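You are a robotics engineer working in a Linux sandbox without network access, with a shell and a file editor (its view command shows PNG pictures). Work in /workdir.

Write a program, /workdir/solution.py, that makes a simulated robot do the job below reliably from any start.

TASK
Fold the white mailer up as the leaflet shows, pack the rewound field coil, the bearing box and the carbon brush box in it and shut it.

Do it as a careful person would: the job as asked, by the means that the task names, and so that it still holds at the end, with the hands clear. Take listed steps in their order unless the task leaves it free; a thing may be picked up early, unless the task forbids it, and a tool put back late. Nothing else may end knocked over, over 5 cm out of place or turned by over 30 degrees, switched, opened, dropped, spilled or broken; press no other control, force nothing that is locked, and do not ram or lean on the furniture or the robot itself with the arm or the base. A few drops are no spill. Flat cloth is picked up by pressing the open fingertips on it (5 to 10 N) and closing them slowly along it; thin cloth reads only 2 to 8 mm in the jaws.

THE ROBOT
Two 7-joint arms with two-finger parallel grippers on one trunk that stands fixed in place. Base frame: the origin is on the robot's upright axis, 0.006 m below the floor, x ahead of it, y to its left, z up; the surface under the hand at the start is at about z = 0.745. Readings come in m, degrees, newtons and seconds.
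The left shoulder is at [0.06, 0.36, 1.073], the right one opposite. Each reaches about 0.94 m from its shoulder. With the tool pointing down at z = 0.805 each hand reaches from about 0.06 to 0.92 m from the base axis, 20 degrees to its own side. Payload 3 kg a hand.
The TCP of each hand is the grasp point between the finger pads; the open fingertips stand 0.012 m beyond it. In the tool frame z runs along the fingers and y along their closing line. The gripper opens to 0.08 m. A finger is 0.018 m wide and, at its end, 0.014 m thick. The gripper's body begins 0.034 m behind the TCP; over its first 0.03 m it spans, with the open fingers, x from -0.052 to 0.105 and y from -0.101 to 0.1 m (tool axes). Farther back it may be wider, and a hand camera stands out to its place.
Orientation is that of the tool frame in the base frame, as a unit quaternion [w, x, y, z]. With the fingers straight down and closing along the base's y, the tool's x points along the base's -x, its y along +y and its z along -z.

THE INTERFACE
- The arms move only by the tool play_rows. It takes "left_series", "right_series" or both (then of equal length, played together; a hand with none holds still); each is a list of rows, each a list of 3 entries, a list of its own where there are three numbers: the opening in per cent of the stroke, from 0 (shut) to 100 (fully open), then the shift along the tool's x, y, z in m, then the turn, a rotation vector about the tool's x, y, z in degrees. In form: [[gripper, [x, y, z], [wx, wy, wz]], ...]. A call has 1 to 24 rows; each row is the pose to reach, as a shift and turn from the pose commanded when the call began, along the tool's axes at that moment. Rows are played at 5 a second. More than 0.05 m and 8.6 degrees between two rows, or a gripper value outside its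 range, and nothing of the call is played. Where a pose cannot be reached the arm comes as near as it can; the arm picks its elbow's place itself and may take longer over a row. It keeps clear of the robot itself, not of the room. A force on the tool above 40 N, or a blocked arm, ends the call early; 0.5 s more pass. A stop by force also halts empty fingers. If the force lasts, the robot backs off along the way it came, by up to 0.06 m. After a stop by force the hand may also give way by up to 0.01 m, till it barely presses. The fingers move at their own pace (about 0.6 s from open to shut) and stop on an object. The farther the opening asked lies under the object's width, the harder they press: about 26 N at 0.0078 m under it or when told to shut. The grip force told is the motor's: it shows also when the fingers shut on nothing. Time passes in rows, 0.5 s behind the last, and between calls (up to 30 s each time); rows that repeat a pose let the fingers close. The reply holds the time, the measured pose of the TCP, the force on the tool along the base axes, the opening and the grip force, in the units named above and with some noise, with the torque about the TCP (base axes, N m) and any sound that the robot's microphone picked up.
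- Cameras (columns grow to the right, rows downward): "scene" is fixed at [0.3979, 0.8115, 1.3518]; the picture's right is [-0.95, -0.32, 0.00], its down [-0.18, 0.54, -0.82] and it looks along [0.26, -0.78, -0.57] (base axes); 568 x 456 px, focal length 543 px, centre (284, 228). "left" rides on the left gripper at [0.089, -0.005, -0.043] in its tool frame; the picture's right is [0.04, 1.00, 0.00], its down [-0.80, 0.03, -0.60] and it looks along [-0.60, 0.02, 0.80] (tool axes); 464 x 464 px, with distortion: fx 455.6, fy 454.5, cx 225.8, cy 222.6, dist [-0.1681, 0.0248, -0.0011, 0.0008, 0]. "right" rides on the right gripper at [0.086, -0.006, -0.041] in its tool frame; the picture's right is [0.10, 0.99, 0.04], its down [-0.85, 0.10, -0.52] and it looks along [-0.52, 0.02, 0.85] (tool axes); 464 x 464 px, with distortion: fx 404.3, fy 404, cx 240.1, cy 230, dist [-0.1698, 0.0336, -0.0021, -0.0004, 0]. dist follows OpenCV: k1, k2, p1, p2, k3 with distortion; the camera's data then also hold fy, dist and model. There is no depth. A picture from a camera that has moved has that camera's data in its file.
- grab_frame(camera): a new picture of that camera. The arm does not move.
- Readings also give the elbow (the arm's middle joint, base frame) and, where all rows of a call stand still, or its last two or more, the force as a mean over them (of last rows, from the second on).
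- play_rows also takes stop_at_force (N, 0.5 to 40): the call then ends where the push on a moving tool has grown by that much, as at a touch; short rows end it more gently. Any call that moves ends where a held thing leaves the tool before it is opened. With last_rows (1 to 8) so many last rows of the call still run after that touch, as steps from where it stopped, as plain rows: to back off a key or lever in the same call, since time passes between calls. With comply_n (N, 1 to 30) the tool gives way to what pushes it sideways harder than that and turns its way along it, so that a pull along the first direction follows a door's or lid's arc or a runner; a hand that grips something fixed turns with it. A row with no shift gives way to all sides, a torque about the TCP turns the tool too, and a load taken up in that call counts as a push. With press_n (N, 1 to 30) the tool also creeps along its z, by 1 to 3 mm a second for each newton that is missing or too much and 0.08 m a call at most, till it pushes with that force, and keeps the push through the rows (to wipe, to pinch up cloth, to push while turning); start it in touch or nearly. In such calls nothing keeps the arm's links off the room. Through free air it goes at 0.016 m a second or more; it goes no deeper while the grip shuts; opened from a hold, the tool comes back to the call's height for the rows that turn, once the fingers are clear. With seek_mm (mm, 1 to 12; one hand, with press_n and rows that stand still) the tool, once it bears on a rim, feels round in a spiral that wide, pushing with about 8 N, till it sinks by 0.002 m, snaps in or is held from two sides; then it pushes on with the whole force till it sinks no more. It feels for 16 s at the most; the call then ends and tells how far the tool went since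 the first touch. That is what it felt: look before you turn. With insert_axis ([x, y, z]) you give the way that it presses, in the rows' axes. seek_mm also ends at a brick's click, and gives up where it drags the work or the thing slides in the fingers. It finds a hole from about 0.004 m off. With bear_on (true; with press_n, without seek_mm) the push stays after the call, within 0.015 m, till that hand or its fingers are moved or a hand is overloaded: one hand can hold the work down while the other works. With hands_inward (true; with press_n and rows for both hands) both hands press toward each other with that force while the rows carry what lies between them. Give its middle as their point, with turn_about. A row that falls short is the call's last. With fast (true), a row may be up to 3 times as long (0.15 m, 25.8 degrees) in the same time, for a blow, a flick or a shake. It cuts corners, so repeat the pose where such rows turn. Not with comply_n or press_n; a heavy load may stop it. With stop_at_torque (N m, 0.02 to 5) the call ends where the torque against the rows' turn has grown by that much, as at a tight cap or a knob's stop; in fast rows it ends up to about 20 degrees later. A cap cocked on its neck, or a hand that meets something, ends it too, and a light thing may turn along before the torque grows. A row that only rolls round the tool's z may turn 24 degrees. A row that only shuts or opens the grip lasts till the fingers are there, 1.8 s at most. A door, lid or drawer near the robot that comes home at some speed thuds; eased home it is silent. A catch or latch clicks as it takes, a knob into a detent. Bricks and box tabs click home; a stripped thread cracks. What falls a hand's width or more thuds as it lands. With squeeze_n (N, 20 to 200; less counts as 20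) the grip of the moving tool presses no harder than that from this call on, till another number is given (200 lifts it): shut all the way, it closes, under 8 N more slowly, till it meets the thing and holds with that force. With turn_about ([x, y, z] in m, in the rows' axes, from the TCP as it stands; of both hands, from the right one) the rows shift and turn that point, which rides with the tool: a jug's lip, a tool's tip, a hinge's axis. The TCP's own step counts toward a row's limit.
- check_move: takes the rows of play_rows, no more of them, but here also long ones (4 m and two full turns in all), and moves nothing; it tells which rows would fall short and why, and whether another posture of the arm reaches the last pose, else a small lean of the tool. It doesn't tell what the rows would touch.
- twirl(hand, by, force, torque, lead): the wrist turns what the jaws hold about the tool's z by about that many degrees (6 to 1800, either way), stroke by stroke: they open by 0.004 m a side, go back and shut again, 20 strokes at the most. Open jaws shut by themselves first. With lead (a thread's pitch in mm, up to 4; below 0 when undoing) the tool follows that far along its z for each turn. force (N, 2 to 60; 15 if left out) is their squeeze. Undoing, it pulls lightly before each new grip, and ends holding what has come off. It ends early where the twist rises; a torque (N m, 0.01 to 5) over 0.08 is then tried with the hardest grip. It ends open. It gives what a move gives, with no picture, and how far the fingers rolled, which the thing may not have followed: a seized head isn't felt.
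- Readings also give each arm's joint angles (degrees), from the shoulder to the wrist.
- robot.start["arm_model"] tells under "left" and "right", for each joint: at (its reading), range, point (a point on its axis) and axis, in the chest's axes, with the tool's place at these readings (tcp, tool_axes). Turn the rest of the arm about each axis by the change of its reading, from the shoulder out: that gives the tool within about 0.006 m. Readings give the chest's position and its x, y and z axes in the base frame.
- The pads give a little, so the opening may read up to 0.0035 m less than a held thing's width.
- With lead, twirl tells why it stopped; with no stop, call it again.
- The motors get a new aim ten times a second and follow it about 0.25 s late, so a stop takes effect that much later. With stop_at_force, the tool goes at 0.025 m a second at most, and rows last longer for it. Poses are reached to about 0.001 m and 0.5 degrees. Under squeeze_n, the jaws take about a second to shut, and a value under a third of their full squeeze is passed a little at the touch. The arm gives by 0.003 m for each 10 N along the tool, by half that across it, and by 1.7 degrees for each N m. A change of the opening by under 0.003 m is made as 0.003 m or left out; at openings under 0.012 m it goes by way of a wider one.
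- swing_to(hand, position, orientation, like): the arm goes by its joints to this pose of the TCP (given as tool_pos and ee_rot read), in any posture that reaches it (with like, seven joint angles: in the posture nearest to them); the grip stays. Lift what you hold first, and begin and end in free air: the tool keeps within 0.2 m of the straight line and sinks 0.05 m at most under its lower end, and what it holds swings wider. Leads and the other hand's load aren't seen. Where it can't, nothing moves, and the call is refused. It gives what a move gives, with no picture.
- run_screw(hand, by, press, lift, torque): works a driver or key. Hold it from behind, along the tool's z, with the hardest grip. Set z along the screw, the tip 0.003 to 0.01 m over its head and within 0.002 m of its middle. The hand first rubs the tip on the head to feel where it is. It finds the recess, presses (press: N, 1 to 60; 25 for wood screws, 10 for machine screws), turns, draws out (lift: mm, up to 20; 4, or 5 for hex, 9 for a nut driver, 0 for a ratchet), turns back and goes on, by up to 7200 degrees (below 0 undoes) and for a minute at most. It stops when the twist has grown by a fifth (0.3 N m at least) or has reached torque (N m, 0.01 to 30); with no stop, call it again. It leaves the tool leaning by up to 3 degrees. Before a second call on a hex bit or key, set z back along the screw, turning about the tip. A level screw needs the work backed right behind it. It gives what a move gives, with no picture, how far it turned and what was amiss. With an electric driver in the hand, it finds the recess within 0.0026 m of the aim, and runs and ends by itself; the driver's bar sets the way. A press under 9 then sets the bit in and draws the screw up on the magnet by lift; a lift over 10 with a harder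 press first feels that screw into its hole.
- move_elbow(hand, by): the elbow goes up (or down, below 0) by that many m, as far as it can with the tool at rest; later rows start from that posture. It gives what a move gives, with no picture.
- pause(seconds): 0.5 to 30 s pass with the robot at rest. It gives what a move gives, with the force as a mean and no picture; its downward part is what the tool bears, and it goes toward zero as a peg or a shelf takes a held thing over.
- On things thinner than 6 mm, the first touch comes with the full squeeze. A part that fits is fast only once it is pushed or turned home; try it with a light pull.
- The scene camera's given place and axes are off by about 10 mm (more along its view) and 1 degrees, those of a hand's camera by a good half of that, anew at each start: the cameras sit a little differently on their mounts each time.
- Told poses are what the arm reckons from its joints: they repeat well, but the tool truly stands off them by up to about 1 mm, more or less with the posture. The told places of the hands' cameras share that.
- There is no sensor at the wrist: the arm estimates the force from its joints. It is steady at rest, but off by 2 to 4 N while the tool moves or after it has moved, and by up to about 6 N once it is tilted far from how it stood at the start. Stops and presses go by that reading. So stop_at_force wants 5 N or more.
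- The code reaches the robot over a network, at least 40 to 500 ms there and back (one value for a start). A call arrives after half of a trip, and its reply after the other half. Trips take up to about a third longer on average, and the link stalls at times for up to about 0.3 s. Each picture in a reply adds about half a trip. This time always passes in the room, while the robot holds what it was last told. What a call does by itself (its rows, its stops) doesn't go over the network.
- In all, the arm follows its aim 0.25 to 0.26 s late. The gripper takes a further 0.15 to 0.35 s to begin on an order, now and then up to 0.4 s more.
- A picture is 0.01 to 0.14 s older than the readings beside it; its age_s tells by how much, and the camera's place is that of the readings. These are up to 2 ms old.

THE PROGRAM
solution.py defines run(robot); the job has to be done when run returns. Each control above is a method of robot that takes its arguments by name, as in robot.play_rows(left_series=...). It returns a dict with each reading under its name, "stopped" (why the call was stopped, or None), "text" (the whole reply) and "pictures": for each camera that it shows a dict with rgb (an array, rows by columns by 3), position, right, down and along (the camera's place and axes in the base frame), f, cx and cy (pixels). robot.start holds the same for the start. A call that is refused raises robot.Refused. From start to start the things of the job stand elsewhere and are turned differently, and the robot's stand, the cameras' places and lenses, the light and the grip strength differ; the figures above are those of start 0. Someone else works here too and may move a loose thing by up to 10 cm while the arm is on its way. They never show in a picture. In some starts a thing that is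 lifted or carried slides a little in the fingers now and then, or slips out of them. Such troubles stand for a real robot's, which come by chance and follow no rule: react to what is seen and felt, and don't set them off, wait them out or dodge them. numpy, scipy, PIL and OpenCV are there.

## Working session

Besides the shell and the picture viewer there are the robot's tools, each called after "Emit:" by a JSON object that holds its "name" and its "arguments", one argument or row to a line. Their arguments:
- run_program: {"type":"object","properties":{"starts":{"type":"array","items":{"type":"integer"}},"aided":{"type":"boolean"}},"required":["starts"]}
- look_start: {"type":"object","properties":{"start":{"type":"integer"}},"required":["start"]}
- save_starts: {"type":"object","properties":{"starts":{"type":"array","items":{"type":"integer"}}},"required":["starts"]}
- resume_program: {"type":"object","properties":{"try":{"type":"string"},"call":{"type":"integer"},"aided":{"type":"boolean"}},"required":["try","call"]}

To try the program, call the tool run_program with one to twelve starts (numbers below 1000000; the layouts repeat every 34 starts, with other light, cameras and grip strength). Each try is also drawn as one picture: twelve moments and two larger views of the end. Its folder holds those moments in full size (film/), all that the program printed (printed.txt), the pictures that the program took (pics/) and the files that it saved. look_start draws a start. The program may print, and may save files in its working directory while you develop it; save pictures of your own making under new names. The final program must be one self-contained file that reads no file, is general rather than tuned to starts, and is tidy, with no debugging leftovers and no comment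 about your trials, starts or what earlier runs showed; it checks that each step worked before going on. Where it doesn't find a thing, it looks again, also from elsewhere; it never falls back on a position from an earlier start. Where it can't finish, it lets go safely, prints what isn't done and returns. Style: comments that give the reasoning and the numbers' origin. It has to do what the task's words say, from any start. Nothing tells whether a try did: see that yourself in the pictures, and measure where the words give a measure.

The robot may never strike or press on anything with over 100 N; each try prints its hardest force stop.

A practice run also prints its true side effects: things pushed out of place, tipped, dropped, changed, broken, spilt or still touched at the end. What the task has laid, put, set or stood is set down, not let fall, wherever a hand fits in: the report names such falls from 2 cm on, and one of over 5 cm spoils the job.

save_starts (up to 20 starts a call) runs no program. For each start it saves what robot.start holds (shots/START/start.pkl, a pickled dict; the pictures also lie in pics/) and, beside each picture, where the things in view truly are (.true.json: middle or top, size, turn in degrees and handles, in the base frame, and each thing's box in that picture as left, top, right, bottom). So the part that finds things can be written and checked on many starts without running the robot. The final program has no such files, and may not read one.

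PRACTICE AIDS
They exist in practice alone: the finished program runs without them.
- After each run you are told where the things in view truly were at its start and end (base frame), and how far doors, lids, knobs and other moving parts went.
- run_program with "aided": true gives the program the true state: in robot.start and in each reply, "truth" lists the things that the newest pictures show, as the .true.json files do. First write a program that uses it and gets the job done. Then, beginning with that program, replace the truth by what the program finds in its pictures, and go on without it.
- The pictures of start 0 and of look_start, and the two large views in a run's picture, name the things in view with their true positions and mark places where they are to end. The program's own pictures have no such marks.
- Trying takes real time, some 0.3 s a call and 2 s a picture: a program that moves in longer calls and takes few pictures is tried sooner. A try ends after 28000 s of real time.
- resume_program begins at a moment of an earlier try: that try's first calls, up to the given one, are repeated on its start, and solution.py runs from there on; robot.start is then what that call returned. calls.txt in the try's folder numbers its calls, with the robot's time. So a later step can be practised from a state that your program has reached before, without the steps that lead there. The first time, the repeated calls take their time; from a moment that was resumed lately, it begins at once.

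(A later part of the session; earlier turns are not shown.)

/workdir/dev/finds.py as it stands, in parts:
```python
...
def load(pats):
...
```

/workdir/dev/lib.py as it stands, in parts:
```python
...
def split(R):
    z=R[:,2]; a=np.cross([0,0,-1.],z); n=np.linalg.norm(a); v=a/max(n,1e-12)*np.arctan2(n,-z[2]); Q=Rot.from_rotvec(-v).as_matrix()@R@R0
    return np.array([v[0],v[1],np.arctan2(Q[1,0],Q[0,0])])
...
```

Emit:
{"name": "run_program", "arguments": {
  "starts": [83,84,85,86,87,88,89,90,91]
}}

```text
start 83: the program ran to its end; ended at 720 s after 344 calls; force stops 0; side effects: none; picture: runs/099_start83/film.png
truly, at the start (base frame, m): white mailer middle [0.457, -0.124, 0.745], turned -112.0 degrees; rewound field coil middle [0.429, -0.381, 0.754], turned -90.0 degrees; white mailer inside top [0.46, -0.125, 0.746], turned -112.0 degrees; carbon brush box middle [0.596, -0.305, 0.755], turned -178.0 degrees; white mailer right inner wall middle [0.383, -0.309, 0.745], turned to -0.0 degrees (shut 90.0, open 0.0); white mailer right wall top middle [0.396, -0.277, 0.745], turned to -0.0 degrees (shut 90.0, open 0.0); white mailer right back ear middle [0.497, -0.271, 0.745], turned to 0.0 degrees (shut 90.0, open 0.0); white mailer right outer wall middle [0.408, -0.244, 0.745], turned to 0.0 degrees (shut 90.0, open 0.0); white mailer left inner wall middle [0.53, 0.061, 0.745], turned to -0.0 degrees (shut 90.0, open 0.0); white mailer right lid wing middle [0.588, -0.295, 0.745], turned to -0.0 degrees (shut 90.0, open 0.0); white mailer left wall top middle [0.517, 0.03, 0.745], turned to -0.0 degrees (shut 90.0, open 0.0); white mailer right front ear middle [0.326, -0.203, 0.745], turned to -0.0 degrees (shut 90.0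, open 0.0); white mailer left outer wall middle [0.505, -0.003, 0.745], turned to -0.0 degrees (shut 90.0, open 0.0); white mailer left back ear middle [0.587, -0.044, 0.745], turned to 0.0 degrees (shut 90.0, open 0.0); white mailer back wall middle [0.543, -0.158, 0.745], turned to 0.0 degrees (shut 90.0, open 0.0); white mailer lid middle [0.628, -0.192, 0.745], turned to -0.0 degrees (shut 90.0, open 0.0)
truly, at the end (base frame, m): white mailer right wall top middle [0.493, -0.094, 0.808], turned to 94.9 degrees (shut 90.0, open 0.0); white mailer left wall top middle [0.49, 0.097, 0.808], turned to 90.2 degrees (shut 90.0, open 0.0); white mailer right lid wing middle [0.493, -0.08, 0.783], turned to 102.7 degrees (shut 90.0, open 0.0); white mailer left lid wing middle [0.491, 0.087, 0.782], turned to 92.8 degrees (shut 90.0, open 0.0); white mailer right outer wall middle [0.493, -0.097, 0.777], turned to 89.6 degrees (shut 90.0, open 0.0); white mailer left outer wall middle [0.49, 0.1, 0.777], turned to 89.6 degrees (shut 90.0, open 0.0); white mailer right inner wall middle [0.493, -0.09, 0.776], turned to 85.4 degrees (shut 90.0, open 0.0); white mailer left inner wall middle [0.49, 0.093, 0.777], turned to 89.1 degrees (shut 90.0, open 0.0); white mailer lid middle [0.492, 0.001, 0.805], turned to 91.0 degrees (shut 90.0, open 0.0); white mailer front wall middle [0.43, 0.001, 0.776], turned to 89.0 degrees (shut 90.0, open 0.0); white mailer tuck flap middle [0.433, 0.001, 0.775], turned to 88.6 degrees (shut 90.0, open 0.0); white mailer back wall middle [0.552, 0.002, 0.776], turned to 91.2 degrees (shut 90.0, open 0.0)
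truly, parts that move: white mailer right inner wall turns from 90 (shut) to 0 (open) degrees: -0 at the start, -0 to 109.7 on the way, 85.4 at the end; white mailer right wall top turns from 90 (shut) to 0 (open) degrees: -0 at the start, -0.1 to 99.3 on the way, 94.9 at the end; white mailer right back ear turns from 90 (shut) to 0 (open) degrees: 0 at the start, -0.3 to 136.6 on the way, 89.6 at the end; white mailer right outer wall turns from 90 (shut) to 0 (open) degrees: 0 at the start, -0.3 to 92.4 on the way, 89.6 at the end; white mailer left inner wall turns from 90 (shut) to 0 (open) degrees: -0 at the start, -0 to 102.8 on the way, 89.1 at the end; white mailer right lid wing turns from 90 (shut) to 0 (open) degrees: -0 at the start, -0.3 to 172 on the way, 102.7 at the end; white mailer left wall top turns from 90 (shut) to 0 (open) degrees: -0 at the start, -0.1 to 99.4 on the way, 90.2 at the end; white mailer right front ear turns from 90 (shut) to 0 (open) degrees: -0 at the start, -0.3 to 133.5 on the way, 89.5 at the end
The mailer is folded, packed and shut.

start 84: the program ran to its end; ended at 852 s after 342 calls; force stops 0; side effects: none; picture: runs/099_start84/film.png
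truly, at the start (base frame, m): white mailer middle [0.526, -0.056, 0.734], turned -102.0 degrees; rewound field coil middle [0.652, -0.312, 0.741], turned 159.0 degrees; white mailer inside top [0.53, -0.057, 0.735], turned -102.0 degrees; bearing box middle [0.522, -0.354, 0.741], turned 63.0 degrees; carbon brush box middle [0.698, 0.24, 0.741], turned -55.0 degrees; white mailer right inner wall middle [0.486, -0.251, 0.734], turned to 0.0 degrees (shut 90.0, open 0.0); white mailer right wall top middle [0.493, -0.218, 0.734], turned to 0.0 degrees (shut 90.0, open 0.0); white mailer right outer wall middle [0.5, -0.183, 0.734], turned to 0.0 degrees (shut 90.0, open 0.0); white mailer left inner wall middle [0.567, 0.139, 0.734], turned to 0.0 degrees (shut 90.0, open 0.0); white mailer right back ear middle [0.591, -0.195, 0.734], turned to 0.0 degrees (shut 90.0, open 0.0); white mailer left wall top middle [0.56, 0.105, 0.734], turned to 0.0 degrees (shut 90.0, open 0.0); white mailer left outer wall middle [0.553, 0.071, 0.734], turned to 0.0 degrees (shut 90.0, open 0.0); white mailer left back ear middle [0.641, 0.045, 0.734], turned to 0.0 degrees (shut 90.0, open 0.0); white mailer right front ear middle [0.412, -0.157, 0.734], turned to -0.0 degrees (shut 90.0, open 0.0); white mailer left front ear middle [0.461, 0.082, 0.734], turned to -0.0 degrees (shut 90.0, open 0.0); white mailer right lid wing middle [0.686, -0.202, 0.734], turned to 0.0 degrees (shut 90.0, open 0.0)
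truly, at the end (base frame, m): white mailer right wall top middle [0.544, -0.092, 0.797], turned to 89.3 degrees (shut 90.0, open 0.0); white mailer left wall top middle [0.545, 0.099, 0.797], turned to 89.7 degrees (shut 90.0, open 0.0); white mailer right lid wing middle [0.544, -0.084, 0.771], turned to 89.1 degrees (shut 90.0, open 0.0); white mailer left lid wing middle [0.545, 0.089, 0.771], turned to 93.6 degrees (shut 90.0, open 0.0); white mailer right outer wall middle [0.544, -0.095, 0.765], turned to 89.6 degrees (shut 90.0, open 0.0); white mailer left outer wall middle [0.545, 0.102, 0.765], turned to 89.6 degrees (shut 90.0, open 0.0); white mailer right inner wall middle [0.544, -0.088, 0.766], turned to 90.1 degrees (shut 90.0, open 0.0); white mailer left inner wall middle [0.545, 0.095, 0.766], turned to 89.6 degrees (shut 90.0, open 0.0); white mailer lid middle [0.545, 0.004, 0.795], turned to 90.8 degrees (shut 90.0, open 0.0); white mailer front wall middle [0.483, 0.004, 0.765], turned to 89.2 degrees (shut 90.0, open 0.0); white mailer tuck flap middle [0.486, 0.004, 0.764], turned to 88.8 degrees (shut 90.0, open 0.0); white mailer back wall middle [0.606, 0.003, 0.765], turned to 91.2 degrees (shut 90.0, open 0.0)
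truly, parts that move: white mailer right inner wall turns from 90 (shut) to 0 (open) degrees: 0 at the start, 0 to 110.7 on the way, 90.1 at the end; white mailer right wall top turns from 90 (shut) to 0 (open) degrees: 0 at the start, -0.1 to 99.2 on the way, 89.3 at the end; white mailer right outer wall turns from 90 (shut) to 0 (open) degrees: 0 at the start, -0.1 to 91.6 on the way, 89.6 at the end; white mailer left inner wall turns from 90 (shut) to 0 (open) degrees: 0 at the start, 0 to 108.6 on the way, 89.6 at the end; white mailer right back ear turns from 90 (shut) to 0 (open) degrees: 0 at the start, -0.7 to 127.9 on the way, 89.6 at the end; white mailer left wall top turns from 90 (shut) to 0 (open) degrees: 0 at the start, -0.1 to 99.3 on the way, 89.7 at the end; white mailer left outer wall turns from 90 (shut) to 0 (open) degrees: 0 at the start, -2.7 to 90.4 on the way, 89.6 at the end; white mailer left back ear turns from 90 (shut) to 0 (open) degrees: 0 at the start, 0 to 159.1 on the way, 89.6 at the end
The mailer is folded, packed and shut.

start 85: the program ran to its end; ended at 738 s after 343 calls; force stops 0; side effects: none; picture: runs/099_start85/film.png
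truly, at the start (base frame, m): white mailer middle [0.546, -0.036, 0.749], turned -116.0 degrees; rewound field coil middle [0.524, -0.319, 0.756], turned -150.0 degrees; white mailer inside top [0.55, -0.038, 0.751], turned -116.0 degrees; bearing box middle [0.701, -0.191, 0.759], turned -16.0 degrees; carbon brush box middle [0.681, 0.349, 0.757], turned 78.0 degrees; white mailer left front ear middle [0.517, 0.114, 0.749], turned to -0.0 degrees (shut 90.0, open 0.0); white mailer left inner wall middle [0.634, 0.142, 0.749], turned to -0.0 degrees (shut 90.0, open 0.0); white mailer left wall top middle [0.619, 0.112, 0.749], turned to -0.0 degrees (shut 90.0, open 0.0); white mailer left outer wall middle [0.603, 0.08, 0.749], turned to -0.0 degrees (shut 90.0, open 0.0); white mailer left back ear middle [0.682, 0.033, 0.749], turned to 0.0 degrees (shut 90.0, open 0.0); white mailer front wall middle [0.463, 0.004, 0.749], turned to 0.0 degrees (shut 90.0, open 0.0); white mailer right inner wall middle [0.459, -0.215, 0.749], turned to 0.0 degrees (shut 90.0, open 0.0); white mailer right wall top middle [0.474, -0.185, 0.749], turned to -0.0 degrees (shut 90.0, open 0.0); white mailer right outer wall middle [0.489, -0.153, 0.749], turned to 0.0 degrees (shut 90.0, open 0.0); white mailer right back ear middle [0.575, -0.187, 0.749], turned to 0.0 degrees (shut 90.0, open 0.0); white mailer right front ear middle [0.41, -0.106, 0.749], turned to 0.0 degrees (shut 90.0, open 0.0)
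truly, at the end (base frame, m): white mailer right wall top middle [0.517, -0.092, 0.812], turned to 89.4 degrees (shut 90.0, open 0.0); white mailer left wall top middle [0.499, 0.098, 0.812], turned to 89.9 degrees (shut 90.0, open 0.0); white mailer right lid wing middle [0.516, -0.084, 0.787], turned to 89.5 degrees (shut 90.0, open 0.0); white mailer left lid wing middle [0.499, 0.088, 0.787], turned to 93.5 degrees (shut 90.0, open 0.0); white mailer right outer wall middle [0.517, -0.095, 0.781], turned to 89.6 degrees (shut 90.0, open 0.0); white mailer left outer wall middle [0.498, 0.101, 0.781], turned to 89.6 degrees (shut 90.0, open 0.0); white mailer right inner wall middle [0.516, -0.088, 0.781], turned to 90.0 degrees (shut 90.0, open 0.0); white mailer left inner wall middle [0.499, 0.094, 0.781], turned to 89.5 degrees (shut 90.0, open 0.0); white mailer lid middle [0.508, 0.003, 0.81], turned to 90.5 degrees (shut 90.0, open 0.0); white mailer tuck flap middle [0.449, -0.002, 0.78], turned to 89.1 degrees (shut 90.0, open 0.0); white mailer front wall middle [0.446, -0.003, 0.78], turned to 89.2 degrees (shut 90.0, open 0.0); white mailer back wall middle [0.568, 0.009, 0.781], turned to 91.2 degrees (shut 90.0, open 0.0)
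truly, parts that move: white mailer left front ear turns from 90 (shut) to 0 (open) degrees: -0 at the start, -0 to 160.6 on the way, 89.5 at the end; white mailer left inner wall turns from 90 (shut) to 0 (open) degrees: -0 at the start, -0 to 108 on the way, 89.5 at the end; white mailer left wall top turns from 90 (shut) to 0 (open) degrees: -0 at the start, -0.1 to 99.3 on the way, 89.9 at the end; white mailer left outer wall turns from 90 (shut) to 0 (open) degrees: -0 at the start, -0.9 to 90.4 on the way, 89.6 at the end; white mailer left back ear turns from 90 (shut) to 0 (open) degrees: 0 at the start, 0 to 158.8 on the way, 89.6 at the end; white mailer front wall turns from 90 (shut) to 0 (open) degrees: 0 at the start, 0 to 133.9 on the way, 89.2 at the end; white mailer right inner wall turns from 90 (shut) to 0 (open) degrees: 0 at the start, 0 to 109.5 on the way, 90 at the end; white mailer right wall top turns from 90 (shut) to 0 (open) degrees: -0 at the start, -0.1 to 99.4 on the way, 89.4 at the end
While making room where the rewound field coil lies: the right hand does not hold the rewound field coil
The mailer is folded, packed and shut.

start 86: the program ran to its end; ended at 860 s after 343 calls; force stops 0; side effects: none; picture: runs/099_start86/film.png
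truly, at the start (base frame, m): white mailer middle [0.523, 0.087, 0.75], turned -52.0 degrees; rewound field coil middle [0.671, 0.373, 0.757], turned 154.0 degrees; white mailer inside top [0.526, 0.09, 0.751], turned -52.0 degrees; bearing box middle [0.441, -0.117, 0.757], turned -177.0 degrees; carbon brush box middle [0.637, -0.171, 0.758], turned 82.0 degrees; white mailer right inner wall middle [0.645, -0.07, 0.75], turned to 0.0 degrees (shut 90.0, open 0.0); white mailer right wall top middle [0.624, -0.043, 0.75], turned to 0.0 degrees (shut 90.0, open 0.0); white mailer right outer wall middle [0.603, -0.015, 0.75], turned to 0.0 degrees (shut 90.0, open 0.0); white mailer right front ear middle [0.526, -0.065, 0.75], turned to -0.0 degrees (shut 90.0, open 0.0); white mailer right back ear middle [0.67, 0.047, 0.75], turned to 0.0 degrees (shut 90.0, open 0.0); white mailer left outer wall middle [0.443, 0.19, 0.75], turned to 0.0 degrees (shut 90.0, open 0.0); white mailer left back ear middle [0.52, 0.24, 0.75], turned to 0.0 degrees (shut 90.0, open 0.0); white mailer left wall top middle [0.422, 0.218, 0.75], turned to 0.0 degrees (shut 90.0, open 0.0); white mailer left inner wall middle [0.401, 0.245, 0.75], turned to 0.0 degrees (shut 90.0, open 0.0); white mailer left front ear middle [0.375, 0.128, 0.75], turned to -0.0 degrees (shut 90.0, open 0.0); white mailer back wall middle [0.596, 0.145, 0.75], turned to -0.0 degrees (shut 90.0, open 0.0)
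truly, at the end (base frame, m): white mailer left wall top middle [0.501, 0.094, 0.813], turned to 89.3 degrees (shut 90.0, open 0.0); white mailer right wall top middle [0.505, -0.096, 0.812], turned to 93.7 degrees (shut 90.0, open 0.0); white mailer left lid wing middle [0.501, 0.085, 0.787], turned to 94.0 degrees (shut 90.0, open 0.0); white mailer right lid wing middle [0.505, -0.086, 0.787], turned to 95.3 degrees (shut 90.0, open 0.0); white mailer left outer wall middle [0.501, 0.098, 0.781], turned to 89.6 degrees (shut 90.0, open 0.0); white mailer right outer wall middle [0.505, -0.099, 0.781], turned to 89.6 degrees (shut 90.0, open 0.0); white mailer left inner wall middle [0.501, 0.091, 0.782], turned to 90.0 degrees (shut 90.0, open 0.0); white mailer right inner wall middle [0.505, -0.092, 0.781], turned to 85.6 degrees (shut 90.0, open 0.0); white mailer lid middle [0.503, -0.001, 0.81], turned to 91.0 degrees (shut 90.0, open 0.0); white mailer front wall middle [0.441, -0.002, 0.781], turned to 89.1 degrees (shut 90.0, open 0.0); white mailer tuck flap middle [0.444, -0.002, 0.78], turned to 88.6 degrees (shut 90.0, open 0.0); white mailer back wall middle [0.564, 0.001, 0.781], turned to 91.2 degrees (shut 90.0, open 0.0)
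truly, parts that move: white mailer right inner wall turns from 90 (shut) to 0 (open) degrees: 0 at the start, 0 to 106.6 on the way, 85.6 at the end; white mailer right wall top turns from 90 (shut) to 0 (open) degrees: 0 at the start, -0.1 to 99.5 on the way, 93.7 at the end; white mailer right outer wall turns from 90 (shut) to 0 (open) degrees: 0 at the start, -0.4 to 91.8 on the way, 89.6 at the end; white mailer right front ear turns from 90 (shut) to 0 (open) degrees: -0 at the start, -0 to 133 on the way, 89.5 at the end; white mailer right back ear turns from 90 (shut) to 0 (open) degrees: 0 at the start, 0 to 136.6 on the way, 89.6 at the end; white mailer left outer wall turns from 90 (shut) to 0 (open) degrees: 0 at the start, -0.5 to 90.4 on the way, 89.6 at the end; white mailer left back ear turns from 90 (shut) to 0 (open) degrees: 0 at the start, 0 to 161.8 on the way, 89.6 at the end; white mailer left wall top turns from 90 (shut) to 0 (open) degrees: 0 at the start, -0.1 to 99.2 on the way, 89.3 at the end
The mailer is folded, packed and shut.

start 87: the program ran to its end; ended at 847 s after 388 calls; force stops 0; side effects: none; picture: runs/099_start87/film.png
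truly, at the start (base frame, m): white mailer middle [0.563, -0.016, 0.743], turned -61.0 degrees; rewound field coil middle [0.487, -0.231, 0.752], turned -6.0 degrees; white mailer inside top [0.567, -0.014, 0.745], turned -61.0 degrees; bearing box middle [0.752, -0.269, 0.75], turned -141.0 degrees; carbon brush box middle [0.632, 0.206, 0.751], turned 60.0 degrees; white mailer left lid wing middle [0.671, 0.171, 0.743], turned to 0.0 degrees (shut 90.0, open 0.0); white mailer right front ear middle [0.543, -0.168, 0.743], turned to -0.0 degrees (shut 90.0, open 0.0); white mailer left back ear middle [0.583, 0.135, 0.743], turned to 0.0 degrees (shut 90.0, open 0.0); white mailer lid middle [0.724, 0.074, 0.743], turned to -0.0 degrees (shut 90.0, open 0.0); white mailer right inner wall middle [0.66, -0.19, 0.743], turned to 0.0 degrees (shut 90.0, open 0.0); white mailer right wall top middle [0.644, -0.16, 0.743], turned to 0.0 degrees (shut 90.0, open 0.0); white mailer tuck flap middle [0.801, 0.117, 0.743], turned to -0.0 degrees (shut 90.0, open 0.0); white mailer right outer wall middle [0.627, -0.13, 0.743], turned to 0.0 degrees (shut 90.0, open 0.0); white mailer back wall middle [0.644, 0.029, 0.743], turned to -0.0 degrees (shut 90.0, open 0.0); white mailer left outer wall middle [0.5, 0.097, 0.743], turned to 0.0 degrees (shut 90.0, open 0.0); white mailer front wall middle [0.482, -0.062, 0.743], turned to 0.0 degrees (shut 90.0, open 0.0)
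truly, at the end (base frame, m): white mailer left wall top middle [0.5, 0.1, 0.807], turned to 89.4 degrees (shut 90.0, open 0.0); white mailer right wall top middle [0.508, -0.09, 0.807], turned to 89.5 degrees (shut 90.0, open 0.0); white mailer left lid wing middle [0.501, 0.091, 0.781], turned to 92.8 degrees (shut 90.0, open 0.0); white mailer right lid wing middle [0.508, -0.082, 0.781], turned to 89.1 degrees (shut 90.0, open 0.0); white mailer left outer wall middle [0.5, 0.103, 0.775], turned to 89.6 degrees (shut 90.0, open 0.0); white mailer right outer wall middle [0.508, -0.094, 0.775], turned to 89.6 degrees (shut 90.0, open 0.0); white mailer left inner wall middle [0.5, 0.096, 0.776], turned to 90.0 degrees (shut 90.0, open 0.0); white mailer right inner wall middle [0.508, -0.087, 0.776], turned to 89.9 degrees (shut 90.0, open 0.0); white mailer lid middle [0.504, 0.005, 0.804], turned to 91.0 degrees (shut 90.0, open 0.0); white mailer front wall middle [0.442, 0.002, 0.775], turned to 89.2 degrees (shut 90.0, open 0.0); white mailer tuck flap middle [0.445, 0.002, 0.774], turned to 88.6 degrees (shut 90.0, open 0.0); white mailer back wall middle [0.565, 0.007, 0.775], turned to 91.2 degrees (shut 90.0, open 0.0)
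truly, parts that move: white mailer left lid wing turns from 90 (shut) to 0 (open) degrees: 0 at the start, 0 to 172 on the way, 92.8 at the end; white mailer right front ear turns from 90 (shut) to 0 (open) degrees: -0 at the start, -0.3 to 132.7 on the way, 89.5 at the end; white mailer left back ear turns from 90 (shut) to 0 (open) degrees: 0 at the start, 0 to 158.5 on the way, 89.6 at the end; white mailer lid turns from 90 (shut) to 0 (open) degrees: -0 at the start, -0.9 to 91 on the way, 91 at the end; white mailer right inner wall turns from 90 (shut) to 0 (open) degrees: 0 at the start, 0 to 110.7 on the way, 89.9 at the end; white mailer right wall top turns from 90 (shut) to 0 (open) degrees: 0 at the start, -0.1 to 99.2 on the way, 89.5 at the end; white mailer tuck flap turns from 90 (shut) to 0 (open) degrees: -0 at the start, -0.8 to 118.9 on the way, 88.6 at the end; white mailer right outer wall turns from 90 (shut) to 0 (open) degrees: 0 at the start, -0.2 to 91.1 on the way, 89.6 at the end
While making room where the bearing box lies: the right hand does not hold the bearing box
While packing the rewound field coil: the right hand does not hold the rewound field coil
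While packing the rewound field coil: the right hand does not hold the rewound field coil
The mailer is folded, packed and shut.

start 88: the program ran to its end; ended at 740 s after 340 calls; force stops 0; side effects: none; picture: runs/099_start88/film.png
truly, at the start (base frame, m): white mailer middle [0.485, 0.092, 0.736], turned -100.0 degrees; rewound field coil middle [0.63, -0.118, 0.743], turned -57.0 degrees; white mailer inside top [0.489, 0.091, 0.738], turned -100.0 degrees; bearing box middle [0.573, 0.459, 0.743], turned -61.0 degrees; carbon brush box middle [0.59, -0.205, 0.744], turned -155.0 degrees; white mailer right inner wall middle [0.45, -0.104, 0.736], turned to 0.0 degrees (shut 90.0, open 0.0); white mailer right back ear middle [0.554, -0.045, 0.736], turned to 0.0 degrees (shut 90.0, open 0.0); white mailer right wall top middle [0.456, -0.07, 0.736], turned to 0.0 degrees (shut 90.0, open 0.0); white mailer right outer wall middle [0.462, -0.036, 0.736], turned to 0.0 degrees (shut 90.0, open 0.0); white mailer right lid wing middle [0.648, -0.049, 0.736], turned to 0.0 degrees (shut 90.0, open 0.0); white mailer right front ear middle [0.373, -0.013, 0.736], turned to -0.0 degrees (shut 90.0, open 0.0); white mailer left inner wall middle [0.52, 0.288, 0.736], turned to 0.0 degrees (shut 90.0, open 0.0); white mailer left wall top middle [0.514, 0.254, 0.736], turned to 0.0 degrees (shut 90.0, open 0.0); white mailer back wall middle [0.577, 0.076, 0.736], turned to -0.0 degrees (shut 90.0, open 0.0); white mailer left front ear middle [0.416, 0.228, 0.736], turned to -0.0 degrees (shut 90.0, open 0.0); white mailer left outer wall middle [0.508, 0.22, 0.736], turned to 0.0 degrees (shut 90.0, open 0.0)
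truly, at the end (base frame, m): white mailer left wall top middle [0.489, 0.103, 0.799], turned to 89.4 degrees (shut 90.0, open 0.0); white mailer right wall top middle [0.506, -0.087, 0.799], turned to 94.9 degrees (shut 90.0, open 0.0); white mailer left lid wing middle [0.49, 0.094, 0.773], turned to 92.0 degrees (shut 90.0, open 0.0); white mailer right lid wing middle [0.505, -0.074, 0.774], turned to 102.9 degrees (shut 90.0, open 0.0); white mailer left outer wall middle [0.489, 0.106, 0.768], turned to 89.6 degrees (shut 90.0, open 0.0); white mailer right outer wall middle [0.506, -0.09, 0.768], turned to 89.6 degrees (shut 90.0, open 0.0); white mailer left inner wall middle [0.489, 0.099, 0.768], turned to 90.0 degrees (shut 90.0, open 0.0); white mailer right inner wall middle [0.506, -0.084, 0.768], turned to 85.4 degrees (shut 90.0, open 0.0); white mailer lid middle [0.498, 0.008, 0.797], turned to 91.0 degrees (shut 90.0, open 0.0); white mailer front wall middle [0.436, 0.002, 0.767], turned to 89.0 degrees (shut 90.0, open 0.0); white mailer tuck flap middle [0.439, 0.002, 0.766], turned to 88.6 degrees (shut 90.0, open 0.0); white mailer back wall middle [0.558, 0.013, 0.768], turned to 91.2 degrees (shut 90.0, open 0.0)
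truly, parts that move: white mailer right inner wall turns from 90 (shut) to 0 (open) degrees: 0 at the start, 0 to 107.7 on the way, 85.4 at the end; white mailer right back ear turns from 90 (shut) to 0 (open) degrees: 0 at the start, -0.1 to 135.2 on the way, 89.6 at the end; white mailer right wall top turns from 90 (shut) to 0 (open) degrees: 0 at the start, -0.1 to 99.5 on the way, 94.9 at the end; white mailer right outer wall turns from 90 (shut) to 0 (open) degrees: 0 at the start, -0.5 to 92.8 on the way, 89.6 at the end; white mailer right lid wing turns from 90 (shut) to 0 (open) degrees: 0 at the start, 0 to 172 on the way, 102.9 at the end; white mailer right front ear turns from 90 (shut) to 0 (open) degrees: -0 at the start, -0 to 133.3 on the way, 89.5 at the end; white mailer left inner wall turns from 90 (shut) to 0 (open) degrees: 0 at the start, 0 to 110.1 on the way, 90 at the end; white mailer left wall top turns from 90 (shut) to 0 (open) degrees: 0 at the start, -0.2 to 99.3 on the way, 89.4 at the end
While packing the rewound field coil: a finger came down on something at the rewound field coil
The mailer is folded, packed and shut.

start 89: the program ran to its end; ended at 800 s after 344 calls; force stops 0; side effects: none; picture: runs/099_start89/film.png
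truly, at the start (base frame, m): white mailer middle [0.529, 0.145, 0.751], turned -123.0 degrees; rewound field coil middle [0.653, -0.119, 0.758], turned 55.0 degrees; white mailer inside top [0.533, 0.142, 0.752], turned -123.0 degrees; bearing box middle [0.718, 0.428, 0.758], turned -138.0 degrees; carbon brush box middle [0.46, -0.213, 0.758], turned -63.0 degrees; white mailer left front ear middle [0.519, 0.297, 0.751], turned to -0.0 degrees (shut 90.0, open 0.0); white mailer front wall middle [0.451, 0.195, 0.751], turned to 0.0 degrees (shut 90.0, open 0.0); white mailer left outer wall middle [0.6, 0.253, 0.751], turned to 0.0 degrees (shut 90.0, open 0.0); white mailer left wall top middle [0.619, 0.283, 0.751], turned to 0.0 degrees (shut 90.0, open 0.0); white mailer left inner wall middle [0.638, 0.311, 0.751], turned to 0.0 degrees (shut 90.0, open 0.0); white mailer right front ear middle [0.386, 0.092, 0.751], turned to -0.0 degrees (shut 90.0, open 0.0); white mailer right lid wing middle [0.624, -0.049, 0.751], turned to 0.0 degrees (shut 90.0, open 0.0); white mailer left back ear middle [0.673, 0.197, 0.751], turned to 0.0 degrees (shut 90.0, open 0.0); white mailer back wall middle [0.607, 0.094, 0.751], turned to -0.0 degrees (shut 90.0, open 0.0); white mailer right back ear middle [0.539, -0.008, 0.751], turned to 0.0 degrees (shut 90.0, open 0.0); white mailer right outer wall middle [0.458, 0.036, 0.751], turned to 0.0 degrees (shut 90.0, open 0.0)
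truly, at the end (base frame, m): white mailer left wall top middle [0.494, 0.104, 0.814], turned to 90.2 degrees (shut 90.0, open 0.0); white mailer right wall top middle [0.509, -0.086, 0.813], turned to 94.9 degrees (shut 90.0, open 0.0); white mailer right lid wing middle [0.508, -0.076, 0.788], turned to 93.9 degrees (shut 90.0, open 0.0); white mailer left lid wing middle [0.495, 0.095, 0.788], turned to 92.7 degrees (shut 90.0, open 0.0); white mailer right outer wall middle [0.509, -0.089, 0.782], turned to 89.6 degrees (shut 90.0, open 0.0); white mailer left outer wall middle [0.494, 0.107, 0.782], turned to 89.6 degrees (shut 90.0, open 0.0); white mailer left inner wall middle [0.494, 0.1, 0.783], turned to 89.2 degrees (shut 90.0, open 0.0); white mailer right inner wall middle [0.509, -0.082, 0.782], turned to 85.3 degrees (shut 90.0, open 0.0); white mailer lid middle [0.502, 0.009, 0.811], turned to 91.0 degrees (shut 90.0, open 0.0); white mailer front wall middle [0.44, 0.004, 0.782], turned to 89.1 degrees (shut 90.0, open 0.0); white mailer tuck flap middle [0.443, 0.005, 0.781], turned to 88.6 degrees (shut 90.0, open 0.0); white mailer back wall middle [0.562, 0.014, 0.782], turned to 91.2 degrees (shut 90.0, open 0.0)
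truly, parts that move: white mailer left front ear turns from 90 (shut) to 0 (open) degrees: -0 at the start, -0.2 to 160.2 on the way, 89.5 at the end; white mailer front wall turns from 90 (shut) to 0 (open) degrees: 0 at the start, 0 to 133.2 on the way, 89.1 at the end; white mailer left outer wall turns from 90 (shut) to 0 (open) degrees: 0 at the start, -2.9 to 90.4 on the way, 89.6 at the end; white mailer left wall top turns from 90 (shut) to 0 (open) degrees: 0 at the start, -0.1 to 99.3 on the way, 90.2 at the end; white mailer left inner wall turns from 90 (shut) to 0 (open) degrees: 0 at the start, 0 to 101.4 on the way, 89.2 at the end; white mailer right front ear turns from 90 (shut) to 0 (open) degrees: -0 at the start, -0 to 133.4 on the way, 89.5 at the end; white mailer right lid wing turns from 90 (shut) to 0 (open) degrees: 0 at the start, -1 to 172 on the way, 93.9 at the end; white mailer left back ear turns from 90 (shut) to 0 (open) degrees: 0 at the start, 0 to 161.7 on the way, 89.6 at the end
While making room where the rewound field coil lies: the right hand does not hold the rewound field coil
The mailer is folded, packed and shut.

start 90: the program ran to its end; ended at 342 s after 236 calls; force stops 0; side effects: none; picture: runs/099_start90/film.png
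truly, at the start (base frame, m): white mailer middle [0.492, 0.17, 0.733], turned -69.0 degrees; rewound field coil middle [0.451, -0.122, 0.739], turned -60.0 degrees; white mailer inside top [0.496, 0.171, 0.734], turned -69.0 degrees; bearing box middle [0.737, -0.124, 0.739], turned -69.0 degrees; carbon brush box middle [0.484, 0.518, 0.74], turned 111.0 degrees; white mailer left back ear middle [0.534, 0.317, 0.733], turned to -0.0 degrees (shut 90.0, open 0.0); white mailer left outer wall middle [0.445, 0.291, 0.733], turned to 0.0 degrees (shut 90.0, open 0.0); white mailer left wall top middle [0.433, 0.324, 0.733], turned to -0.0 degrees (shut 90.0, open 0.0); white mailer left inner wall middle [0.42, 0.356, 0.733], turned to -0.0 degrees (shut 90.0, open 0.0); white mailer left lid wing middle [0.625, 0.339, 0.733], turned to -0.0 degrees (shut 90.0, open 0.0); white mailer back wall middle [0.579, 0.203, 0.733], turned to 0.0 degrees (shut 90.0, open 0.0); white mailer lid middle [0.664, 0.236, 0.733], turned to -0.0 degrees (shut 90.0, open 0.0); white mailer left front ear middle [0.362, 0.251, 0.733], turned to -0.0 degrees (shut 90.0, open 0.0); white mailer right inner wall middle [0.563, -0.016, 0.733], turned to -0.0 degrees (shut 90.0, open 0.0); white mailer front wall middle [0.405, 0.137, 0.733], turned to -0.0 degrees (shut 90.0, open 0.0); white mailer tuck flap middle [0.746, 0.267, 0.733], turned to 0.0 degrees (shut 90.0, open 0.0)
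truly, at the end (base frame, m): white mailer middle [0.492, 0.17, 0.733], turned -69.0 degrees; rewound field coil middle [0.453, -0.419, 0.739], turned 0.0 degrees; white mailer inside top [0.496, 0.171, 0.734], turned -69.0 degrees; bearing box middle [0.528, -0.468, 0.739], turned -90.0 degrees; carbon brush box middle [0.484, 0.518, 0.74], turned 111.0 degrees; white mailer left inner wall middle [0.42, 0.356, 0.733], turned to -0.0 degrees (shut 90.0, open 0.0); white mailer left wall top middle [0.433, 0.324, 0.733], turned to -0.0 degrees (shut 90.0, open 0.0); white mailer left outer wall middle [0.445, 0.291, 0.733], turned to 0.0 degrees (shut 90.0, open 0.0); white mailer left back ear middle [0.534, 0.317, 0.733], turned to -0.0 degrees (shut 90.0, open 0.0); white mailer left front ear middle [0.362, 0.251, 0.733], turned to -0.0 degrees (shut 90.0, open 0.0); white mailer left lid wing middle [0.625, 0.339, 0.733], turned to -0.0 degrees (shut 90.0, open 0.0); white mailer back wall middle [0.579, 0.203, 0.733], turned to 0.0 degrees (shut 90.0, open 0.0); white mailer front wall middle [0.405, 0.137, 0.733], turned to -0.0 degrees (shut 90.0, open 0.0); scrap tray middle [0.696, -0.426, 0.743], turned -56.0 degrees
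truly, parts that move: white mailer left back ear turns from 90 (shut) to 0 (open) degrees: -0 at the start, -0 to -0 on the way, -0 at the end; white mailer left outer wall turns from 90 (shut) to 0 (open) degrees: 0 at the start, 0 to 0 on the way, 0 at the end; white mailer left wall top turns from 90 (shut) to 0 (open) degrees: -0 at the start, -0 to -0 on the way, -0 at the end; white mailer left inner wall turns from 90 (shut) to 0 (open) degrees: -0 at the start, -0 to -0 on the way, -0 at the end; white mailer left lid wing turns from 90 (shut) to 0 (open) degrees: -0 at the start, -0 to -0 on the way, -0 at the end; white mailer back wall turns from 90 (shut) to 0 (open) degrees: 0 at the start, 0 to 0 on the way, 0 at the end; white mailer lid turns from 90 (shut) to 0 (open) degrees: -0 at the start, -0 to -0 on the way, -0 at the end; white mailer left front ear turns from 90 (shut) to 0 (open) degrees: -0 at the start, -0 to -0 on the way, -0 at the end
While making room where the carbon brush box lies: the carbon brush box is nowhere to be seen
While making room where the carbon brush box lies: the carbon brush box is nowhere to be seen
While making room where the carbon brush box lies: the carbon brush box is nowhere to be seen
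While making room where the carbon brush box lies: the carbon brush box is nowhere to be seen
While making room where the carbon brush box lies: the carbon brush box is nowhere to be seen
While making room where the carbon brush box lies: the carbon brush box is nowhere to be seen
Not done: making room where the carbon brush box lies, laying the blank square, folding the front wall up, folding the back wall up, folding the right ears in, folding the left ears in, creasing the right wall, locking the right wall, locking the left wall, packing the rewound field coil, packing the bearing box, packing the carbon brush box, shutting the lid

start 91: the program ran to its end; ended at 822 s after 368 calls; force stops 1, the hardest at 40 N; side effects: none; picture: runs/099_start91/film.png
truly, at the start (base frame, m): white mailer middle [0.564, 0.174, 0.751], turned 113.0 degrees; rewound field coil middle [0.597, -0.23, 0.758], turned -149.0 degrees; white mailer inside top [0.56, 0.173, 0.752], turned 113.0 degrees; bearing box middle [0.393, 0.496, 0.757], turned 56.0 degrees; carbon brush box middle [0.38, -0.117, 0.758], turned -14.0 degrees; white mailer right inner wall middle [0.487, 0.358, 0.751], turned to -0.0 degrees (shut 90.0, open 0.0); white mailer right wall top middle [0.5, 0.326, 0.751], turned to -0.0 degrees (shut 90.0, open 0.0); white mailer right outer wall middle [0.514, 0.294, 0.751], turned to -0.0 degrees (shut 90.0, open 0.0); white mailer right front ear middle [0.601, 0.323, 0.751], turned to -0.0 degrees (shut 90.0, open 0.0); white mailer right back ear middle [0.432, 0.252, 0.751], turned to -0.0 degrees (shut 90.0, open 0.0); white mailer front wall middle [0.65, 0.21, 0.751], turned to -0.0 degrees (shut 90.0, open 0.0);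 white mailer left lid wing middle [0.435, 0.001, 0.751], turned to -0.0 degrees (shut 90.0, open 0.0); white mailer right lid wing middle [0.35, 0.205, 0.751], turned to -0.0 degrees (shut 90.0, open 0.0); white mailer back wall middle [0.478, 0.138, 0.751], turned to -0.0 degrees (shut 90.0, open 0.0); white mailer left back ear middle [0.526, 0.026, 0.751], turned to -0.0 degrees (shut 90.0, open 0.0); white mailer tuck flap middle [0.313, 0.069, 0.751], turned to 0.0 degrees (shut 90.0, open 0.0)
truly, at the end (base frame, m): white mailer right wall top middle [0.446, -0.091, 0.814], turned to 90.2 degrees (shut 90.0, open 0.0); white mailer left wall top middle [0.43, 0.099, 0.814], turned to 89.7 degrees (shut 90.0, open 0.0); white mailer right lid wing middle [0.445, -0.083, 0.788], turned to 89.1 degrees (shut 90.0, open 0.0); white mailer left lid wing middle [0.431, 0.09, 0.788], turned to 92.2 degrees (shut 90.0, open 0.0); white mailer right outer wall middle [0.446, -0.094, 0.782], turned to 89.6 degrees (shut 90.0, open 0.0); white mailer right inner wall middle [0.445, -0.087, 0.783], turned to 89.2 degrees (shut 90.0, open 0.0); white mailer left outer wall middle [0.43, 0.102, 0.782], turned to 89.6 degrees (shut 90.0, open 0.0); white mailer left inner wall middle [0.43, 0.095, 0.783], turned to 89.7 degrees (shut 90.0, open 0.0); white mailer lid middle [0.438, 0.004, 0.812], turned to 90.7 degrees (shut 90.0, open 0.0); white mailer tuck flap middle [0.379, -0.001, 0.782], turned to 88.9 degrees (shut 90.0, open 0.0); white mailer front wall middle [0.376, -0.001, 0.782], turned to 89.2 degrees (shut 90.0, open 0.0); white mailer back wall middle [0.498, 0.009, 0.782], turned to 91.2 degrees (shut 90.0, open 0.0)
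truly, parts that move: white mailer right inner wall turns from 90 (shut) to 0 (open) degrees: -0 at the start, -0.7 to 107 on the way, 89.2 at the end; white mailer right wall top turns from 90 (shut) to 0 (open) degrees: -0 at the start, -1.4 to 99.3 on the way, 90.2 at the end; white mailer right outer wall turns from 90 (shut) to 0 (open) degrees: -0 at the start, -0.3 to 91.9 on the way, 89.6 at the end; white mailer right front ear turns from 90 (shut) to 0 (open) degrees: -0 at the start, -0.3 to 133 on the way, 89.5 at the end; white mailer right back ear turns from 90 (shut) to 0 (open) degrees: -0 at the start, -0.1 to 134.8 on the way, 89.6 at the end; white mailer front wall turns from 90 (shut) to 0 (open) degrees: -0 at the start, -0 to 133.6 on the way, 89.2 at the end; white mailer left lid wing turns from 90 (shut) to 0 (open) degrees: -0 at the start, -0.1 to 172 on the way, 92.2 at the end; white mailer right lid wing turns from 90 (shut) to 0 (open) degrees: -0 at the start, -0 to 172 on the way, 89.1 at the end
The mailer is folded, packed and shut.
```

```bash
cd /workdir; ls runs/099_start90/pics/*.png | sed -n 1,24p | xargs -n1 basename | tr '\n' ' '; python3 - <<'E'
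import glob,cv2,numpy as np
P=sorted(glob.glob('runs/099_start90/pics/*.png'))
P=[p for p in P if int(p.split('/')[-1][:3])>38][:8]
print(P)
I=[cv2.resize(cv2.imread(p),(400,400)) for p in P]
cv2.imwrite('tmp/a.png',np.vstack([np.hstack(I[:4]),np.hstack(I[4:8])]))
E
```

```text
000_left.png 000_right.png 000_scene.png 002_left.png 003_right.png 006_left.png 007_right.png 009_left.png 010_right.png 021_right.png 038_right.png 056_left.png 058_left.png 059_right.png 063_left.png 064_right.png 067_left.png 068_right.png 070_left.png 073_left.png 074_right.png 076_left.png 077_right.png 079_left.png ['runs/099_start90/pics/056_left.png', 'runs/099_start90/pics/058_left.png', 'runs/099_start90/pics/059_right.png', 'runs/099_start90/pics/063_left.png', 'runs/099_start90/pics/064_right.png', 'runs/099_start90/pics/067_left.png', 'runs/099_start90/pics/068_right.png', 'runs/099_start90/pics/070_left.png']
```

View /workdir/tmp/a.png

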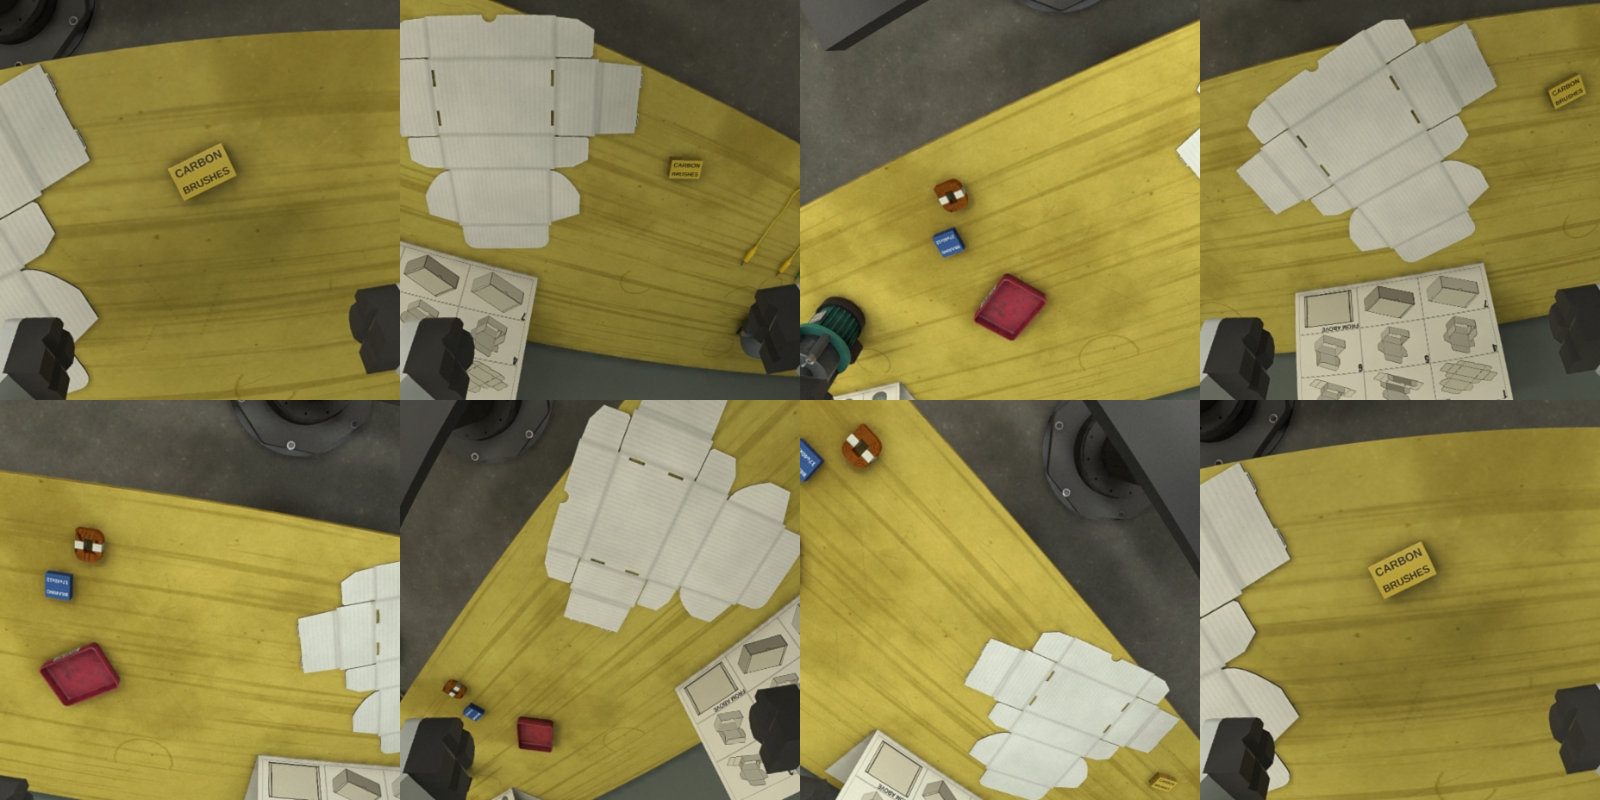

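```bash
cd /workdir && ls shots | tr '\n' ' '; ls shots/0 shots/0/pics; python3 -c "
import json;d=json.load(open('shots/0/pics/000_scene.true.json'));print(str(d)[:900])"
```

```text
0 1 10 11 12 13 14 15 16 17 18 19 2 20 21 22 23 3 4 5 6 7 8 9 shots/0:
pics
start.pkl

shots/0/pics:
000_left.json
000_left.png
000_left.true.json
000_right.json
000_right.png
000_right.true.json
000_scene.json
000_scene.png
000_scene.true.json
{'time_s': 0.0, 'things': [{'name': 'white mailer', 'centre': [0.568, 0.105, 0.747], 'size': [0.196, 0.123, 0.003], 'yaw': -121.0, 'tilt': 0, 'foot_top_z': [0.745, 0.748], 'box': [251, 243, 381, 328]}, {'name': 'rewound field coil', 'centre': [0.58, -0.238, 0.755], 'size': [0.046, 0.039, 0.019], 'yaw': 170.0, 'tilt': 0, 'foot_top_z': [0.745, 0.764], 'box': [340, 174, 365, 191]}, {'name': 'white mailer inside', 'top': [0.572, 0.103, 0.748], 'size': [0.152, 0.096], 'yaw': -121.0}, {'name': 'bearing box', 'centre': [0.807, 0.404, 0.754], 'size': [0.043, 0.043, 0.016], 'yaw': 81.0, 'tilt': 0, 'foot_top_z': [0.745, 0.762], 'box': [77, 353, 122, 392]}, {'name': 'carbon brush box', 'centre': [0.709, -0.158, 0.754], 'size': [0.06, 0.037, 0.017], 'yaw': -80.0, 'tilt': 0, 'foot_top_z': [0.745, 0.762], 'box': [281, 180, 298, 201]}, {'name': 'white mailer right inner wall', 'centre': [0.465, -0.065,
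```

Emit:
{"name": "save_starts", "arguments": {
  "starts": [102,103,104,105,106,107,108,109,110,111,112,113,114,115,116,117,118,119,120,121]
}}

```text
shots/102: start.pkl, pics/000_scene.true.json, pics/000_right.true.json, pics/000_left.true.json
shots/103: start.pkl, pics/000_scene.true.json, pics/000_right.true.json, pics/000_left.true.json
shots/104: start.pkl, pics/000_scene.true.json, pics/000_right.true.json, pics/000_left.true.json
shots/105: start.pkl, pics/000_scene.true.json, pics/000_right.true.json, pics/000_left.true.json
shots/106: start.pkl, pics/000_scene.true.json, pics/000_right.true.json, pics/000_left.true.json
shots/107: start.pkl, pics/000_scene.true.json, pics/000_right.true.json, pics/000_left.true.json
shots/108: start.pkl, pics/000_scene.true.json, pics/000_right.true.json, pics/000_left.true.json
shots/109: start.pkl, pics/000_scene.true.json, pics/000_right.true.json, pics/000_left.true.json
shots/110: start.pkl, pics/000_scene.true.json, pics/000_right.true.json, pics/000_left.true.json
shots/111: start.pkl, pics/000_scene.true.json, pics/000_right.true.json, pics/000_left.true.json
shots/112: start.pkl, pics/000_scene.true.json, pics/000_right.true.json, pics/000_left.true.json
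shots/113: start.pkl, pics/000_scene.true.json, pics/000_right.true.json, pics/000_left.true.json
shots/114: start.pkl, pics/000_scene.true.json, pics/000_right.true.json, pics/000_left.true.json
shots/115: start.pkl, pics/000_scene.true.json, pics/000_right.true.json, pics/000_left.true.json
shots/116: start.pkl, pics/000_scene.true.json, pics/000_right.true.json, pics/000_left.true.json
shots/117: start.pkl, pics/000_scene.true.json, pics/000_right.true.json, pics/000_left.true.json
shots/118: start.pkl, pics/000_scene.true.json, pics/000_right.true.json, pics/000_left.true.json
shots/119: start.pkl, pics/000_scene.true.json, pics/000_right.true.json, pics/000_left.true.json
shots/120: start.pkl, pics/000_scene.true.json, pics/000_right.true.json, pics/000_left.true.json
shots/121: start.pkl, pics/000_scene.true.json, pics/000_right.true.json, pics/000_left.true.json
```

Emit:
{"name": "save_starts", "arguments": {
  "starts": [140,141,142,143,144,145,146,147,148,149,150,151,152,153,154,155,156,157,158,159]
}}

```text
shots/140: start.pkl, pics/000_scene.true.json, pics/000_right.true.json, pics/000_left.true.json
shots/141: start.pkl, pics/000_scene.true.json, pics/000_right.true.json, pics/000_left.true.json
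shots/142: start.pkl, pics/000_scene.true.json, pics/000_right.true.json, pics/000_left.true.json
shots/143: start.pkl, pics/000_scene.true.json, pics/000_right.true.json, pics/000_left.true.json
shots/144: start.pkl, pics/000_scene.true.json, pics/000_right.true.json, pics/000_left.true.json
shots/145: start.pkl, pics/000_scene.true.json, pics/000_right.true.json, pics/000_left.true.json
shots/146: start.pkl, pics/000_scene.true.json, pics/000_right.true.json, pics/000_left.true.json
shots/147: start.pkl, pics/000_scene.true.json, pics/000_right.true.json, pics/000_left.true.json
shots/148: start.pkl, pics/000_scene.true.json, pics/000_right.true.json, pics/000_left.true.json
shots/149: start.pkl, pics/000_scene.true.json, pics/000_right.true.json, pics/000_left.true.json
shots/150: start.pkl, pics/000_scene.true.json, pics/000_right.true.json, pics/000_left.true.json
shots/151: start.pkl, pics/000_scene.true.json, pics/000_right.true.json, pics/000_left.true.json
shots/152: start.pkl, pics/000_scene.true.json, pics/000_right.true.json, pics/000_left.true.json
shots/153: start.pkl, pics/000_scene.true.json, pics/000_right.true.json, pics/000_left.true.json
shots/154: start.pkl, pics/000_scene.true.json, pics/000_right.true.json, pics/000_left.true.json
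shots/155: start.pkl, pics/000_scene.true.json, pics/000_right.true.json, pics/000_left.true.json
shots/156: start.pkl, pics/000_scene.true.json, pics/000_right.true.json, pics/000_left.true.json
shots/157: start.pkl, pics/000_scene.true.json, pics/000_right.true.json, pics/000_left.true.json
shots/158: start.pkl, pics/000_scene.true.json, pics/000_right.true.json, pics/000_left.true.json
shots/159: start.pkl, pics/000_scene.true.json, pics/000_right.true.json, pics/000_left.true.json
```

Emit:
{"name": "save_starts", "arguments": {
  "starts": [170,171,172,173,178,179,180,181,182,183,184,185,186,187,188,189,190,191,192,193]
}}

```text
shots/170: start.pkl, pics/000_scene.true.json, pics/000_right.true.json, pics/000_left.true.json
shots/171: start.pkl, pics/000_scene.true.json, pics/000_right.true.json, pics/000_left.true.json
shots/172: start.pkl, pics/000_scene.true.json, pics/000_right.true.json, pics/000_left.true.json
shots/173: start.pkl, pics/000_scene.true.json, pics/000_right.true.json, pics/000_left.true.json
shots/178: start.pkl, pics/000_scene.true.json, pics/000_right.true.json, pics/000_left.true.json
shots/179: start.pkl, pics/000_scene.true.json, pics/000_right.true.json, pics/000_left.true.json
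shots/180: start.pkl, pics/000_scene.true.json, pics/000_right.true.json, pics/000_left.true.json
shots/181: start.pkl, pics/000_scene.true.json, pics/000_right.true.json, pics/000_left.true.json
shots/182: start.pkl, pics/000_scene.true.json, pics/000_right.true.json, pics/000_left.true.json
shots/183: start.pkl, pics/000_scene.true.json, pics/000_right.true.json, pics/000_left.true.json
shots/184: start.pkl, pics/000_scene.true.json, pics/000_right.true.json, pics/000_left.true.json
shots/185: start.pkl, pics/000_scene.true.json, pics/000_right.true.json, pics/000_left.true.json
shots/186: start.pkl, pics/000_scene.true.json, pics/000_right.true.json, pics/000_left.true.json
shots/187: start.pkl, pics/000_scene.true.json, pics/000_right.true.json, pics/000_left.true.json
shots/188: start.pkl, pics/000_scene.true.json, pics/000_right.true.json, pics/000_left.true.json
shots/189: start.pkl, pics/000_scene.true.json, pics/000_right.true.json, pics/000_left.true.json
shots/190: start.pkl, pics/000_scene.true.json, pics/000_right.true.json, pics/000_left.true.json
shots/191: start.pkl, pics/000_scene.true.json, pics/000_right.true.json, pics/000_left.true.json
shots/192: start.pkl, pics/000_scene.true.json, pics/000_right.true.json, pics/000_left.true.json
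shots/193: start.pkl, pics/000_scene.true.json, pics/000_right.true.json, pics/000_left.true.json
```

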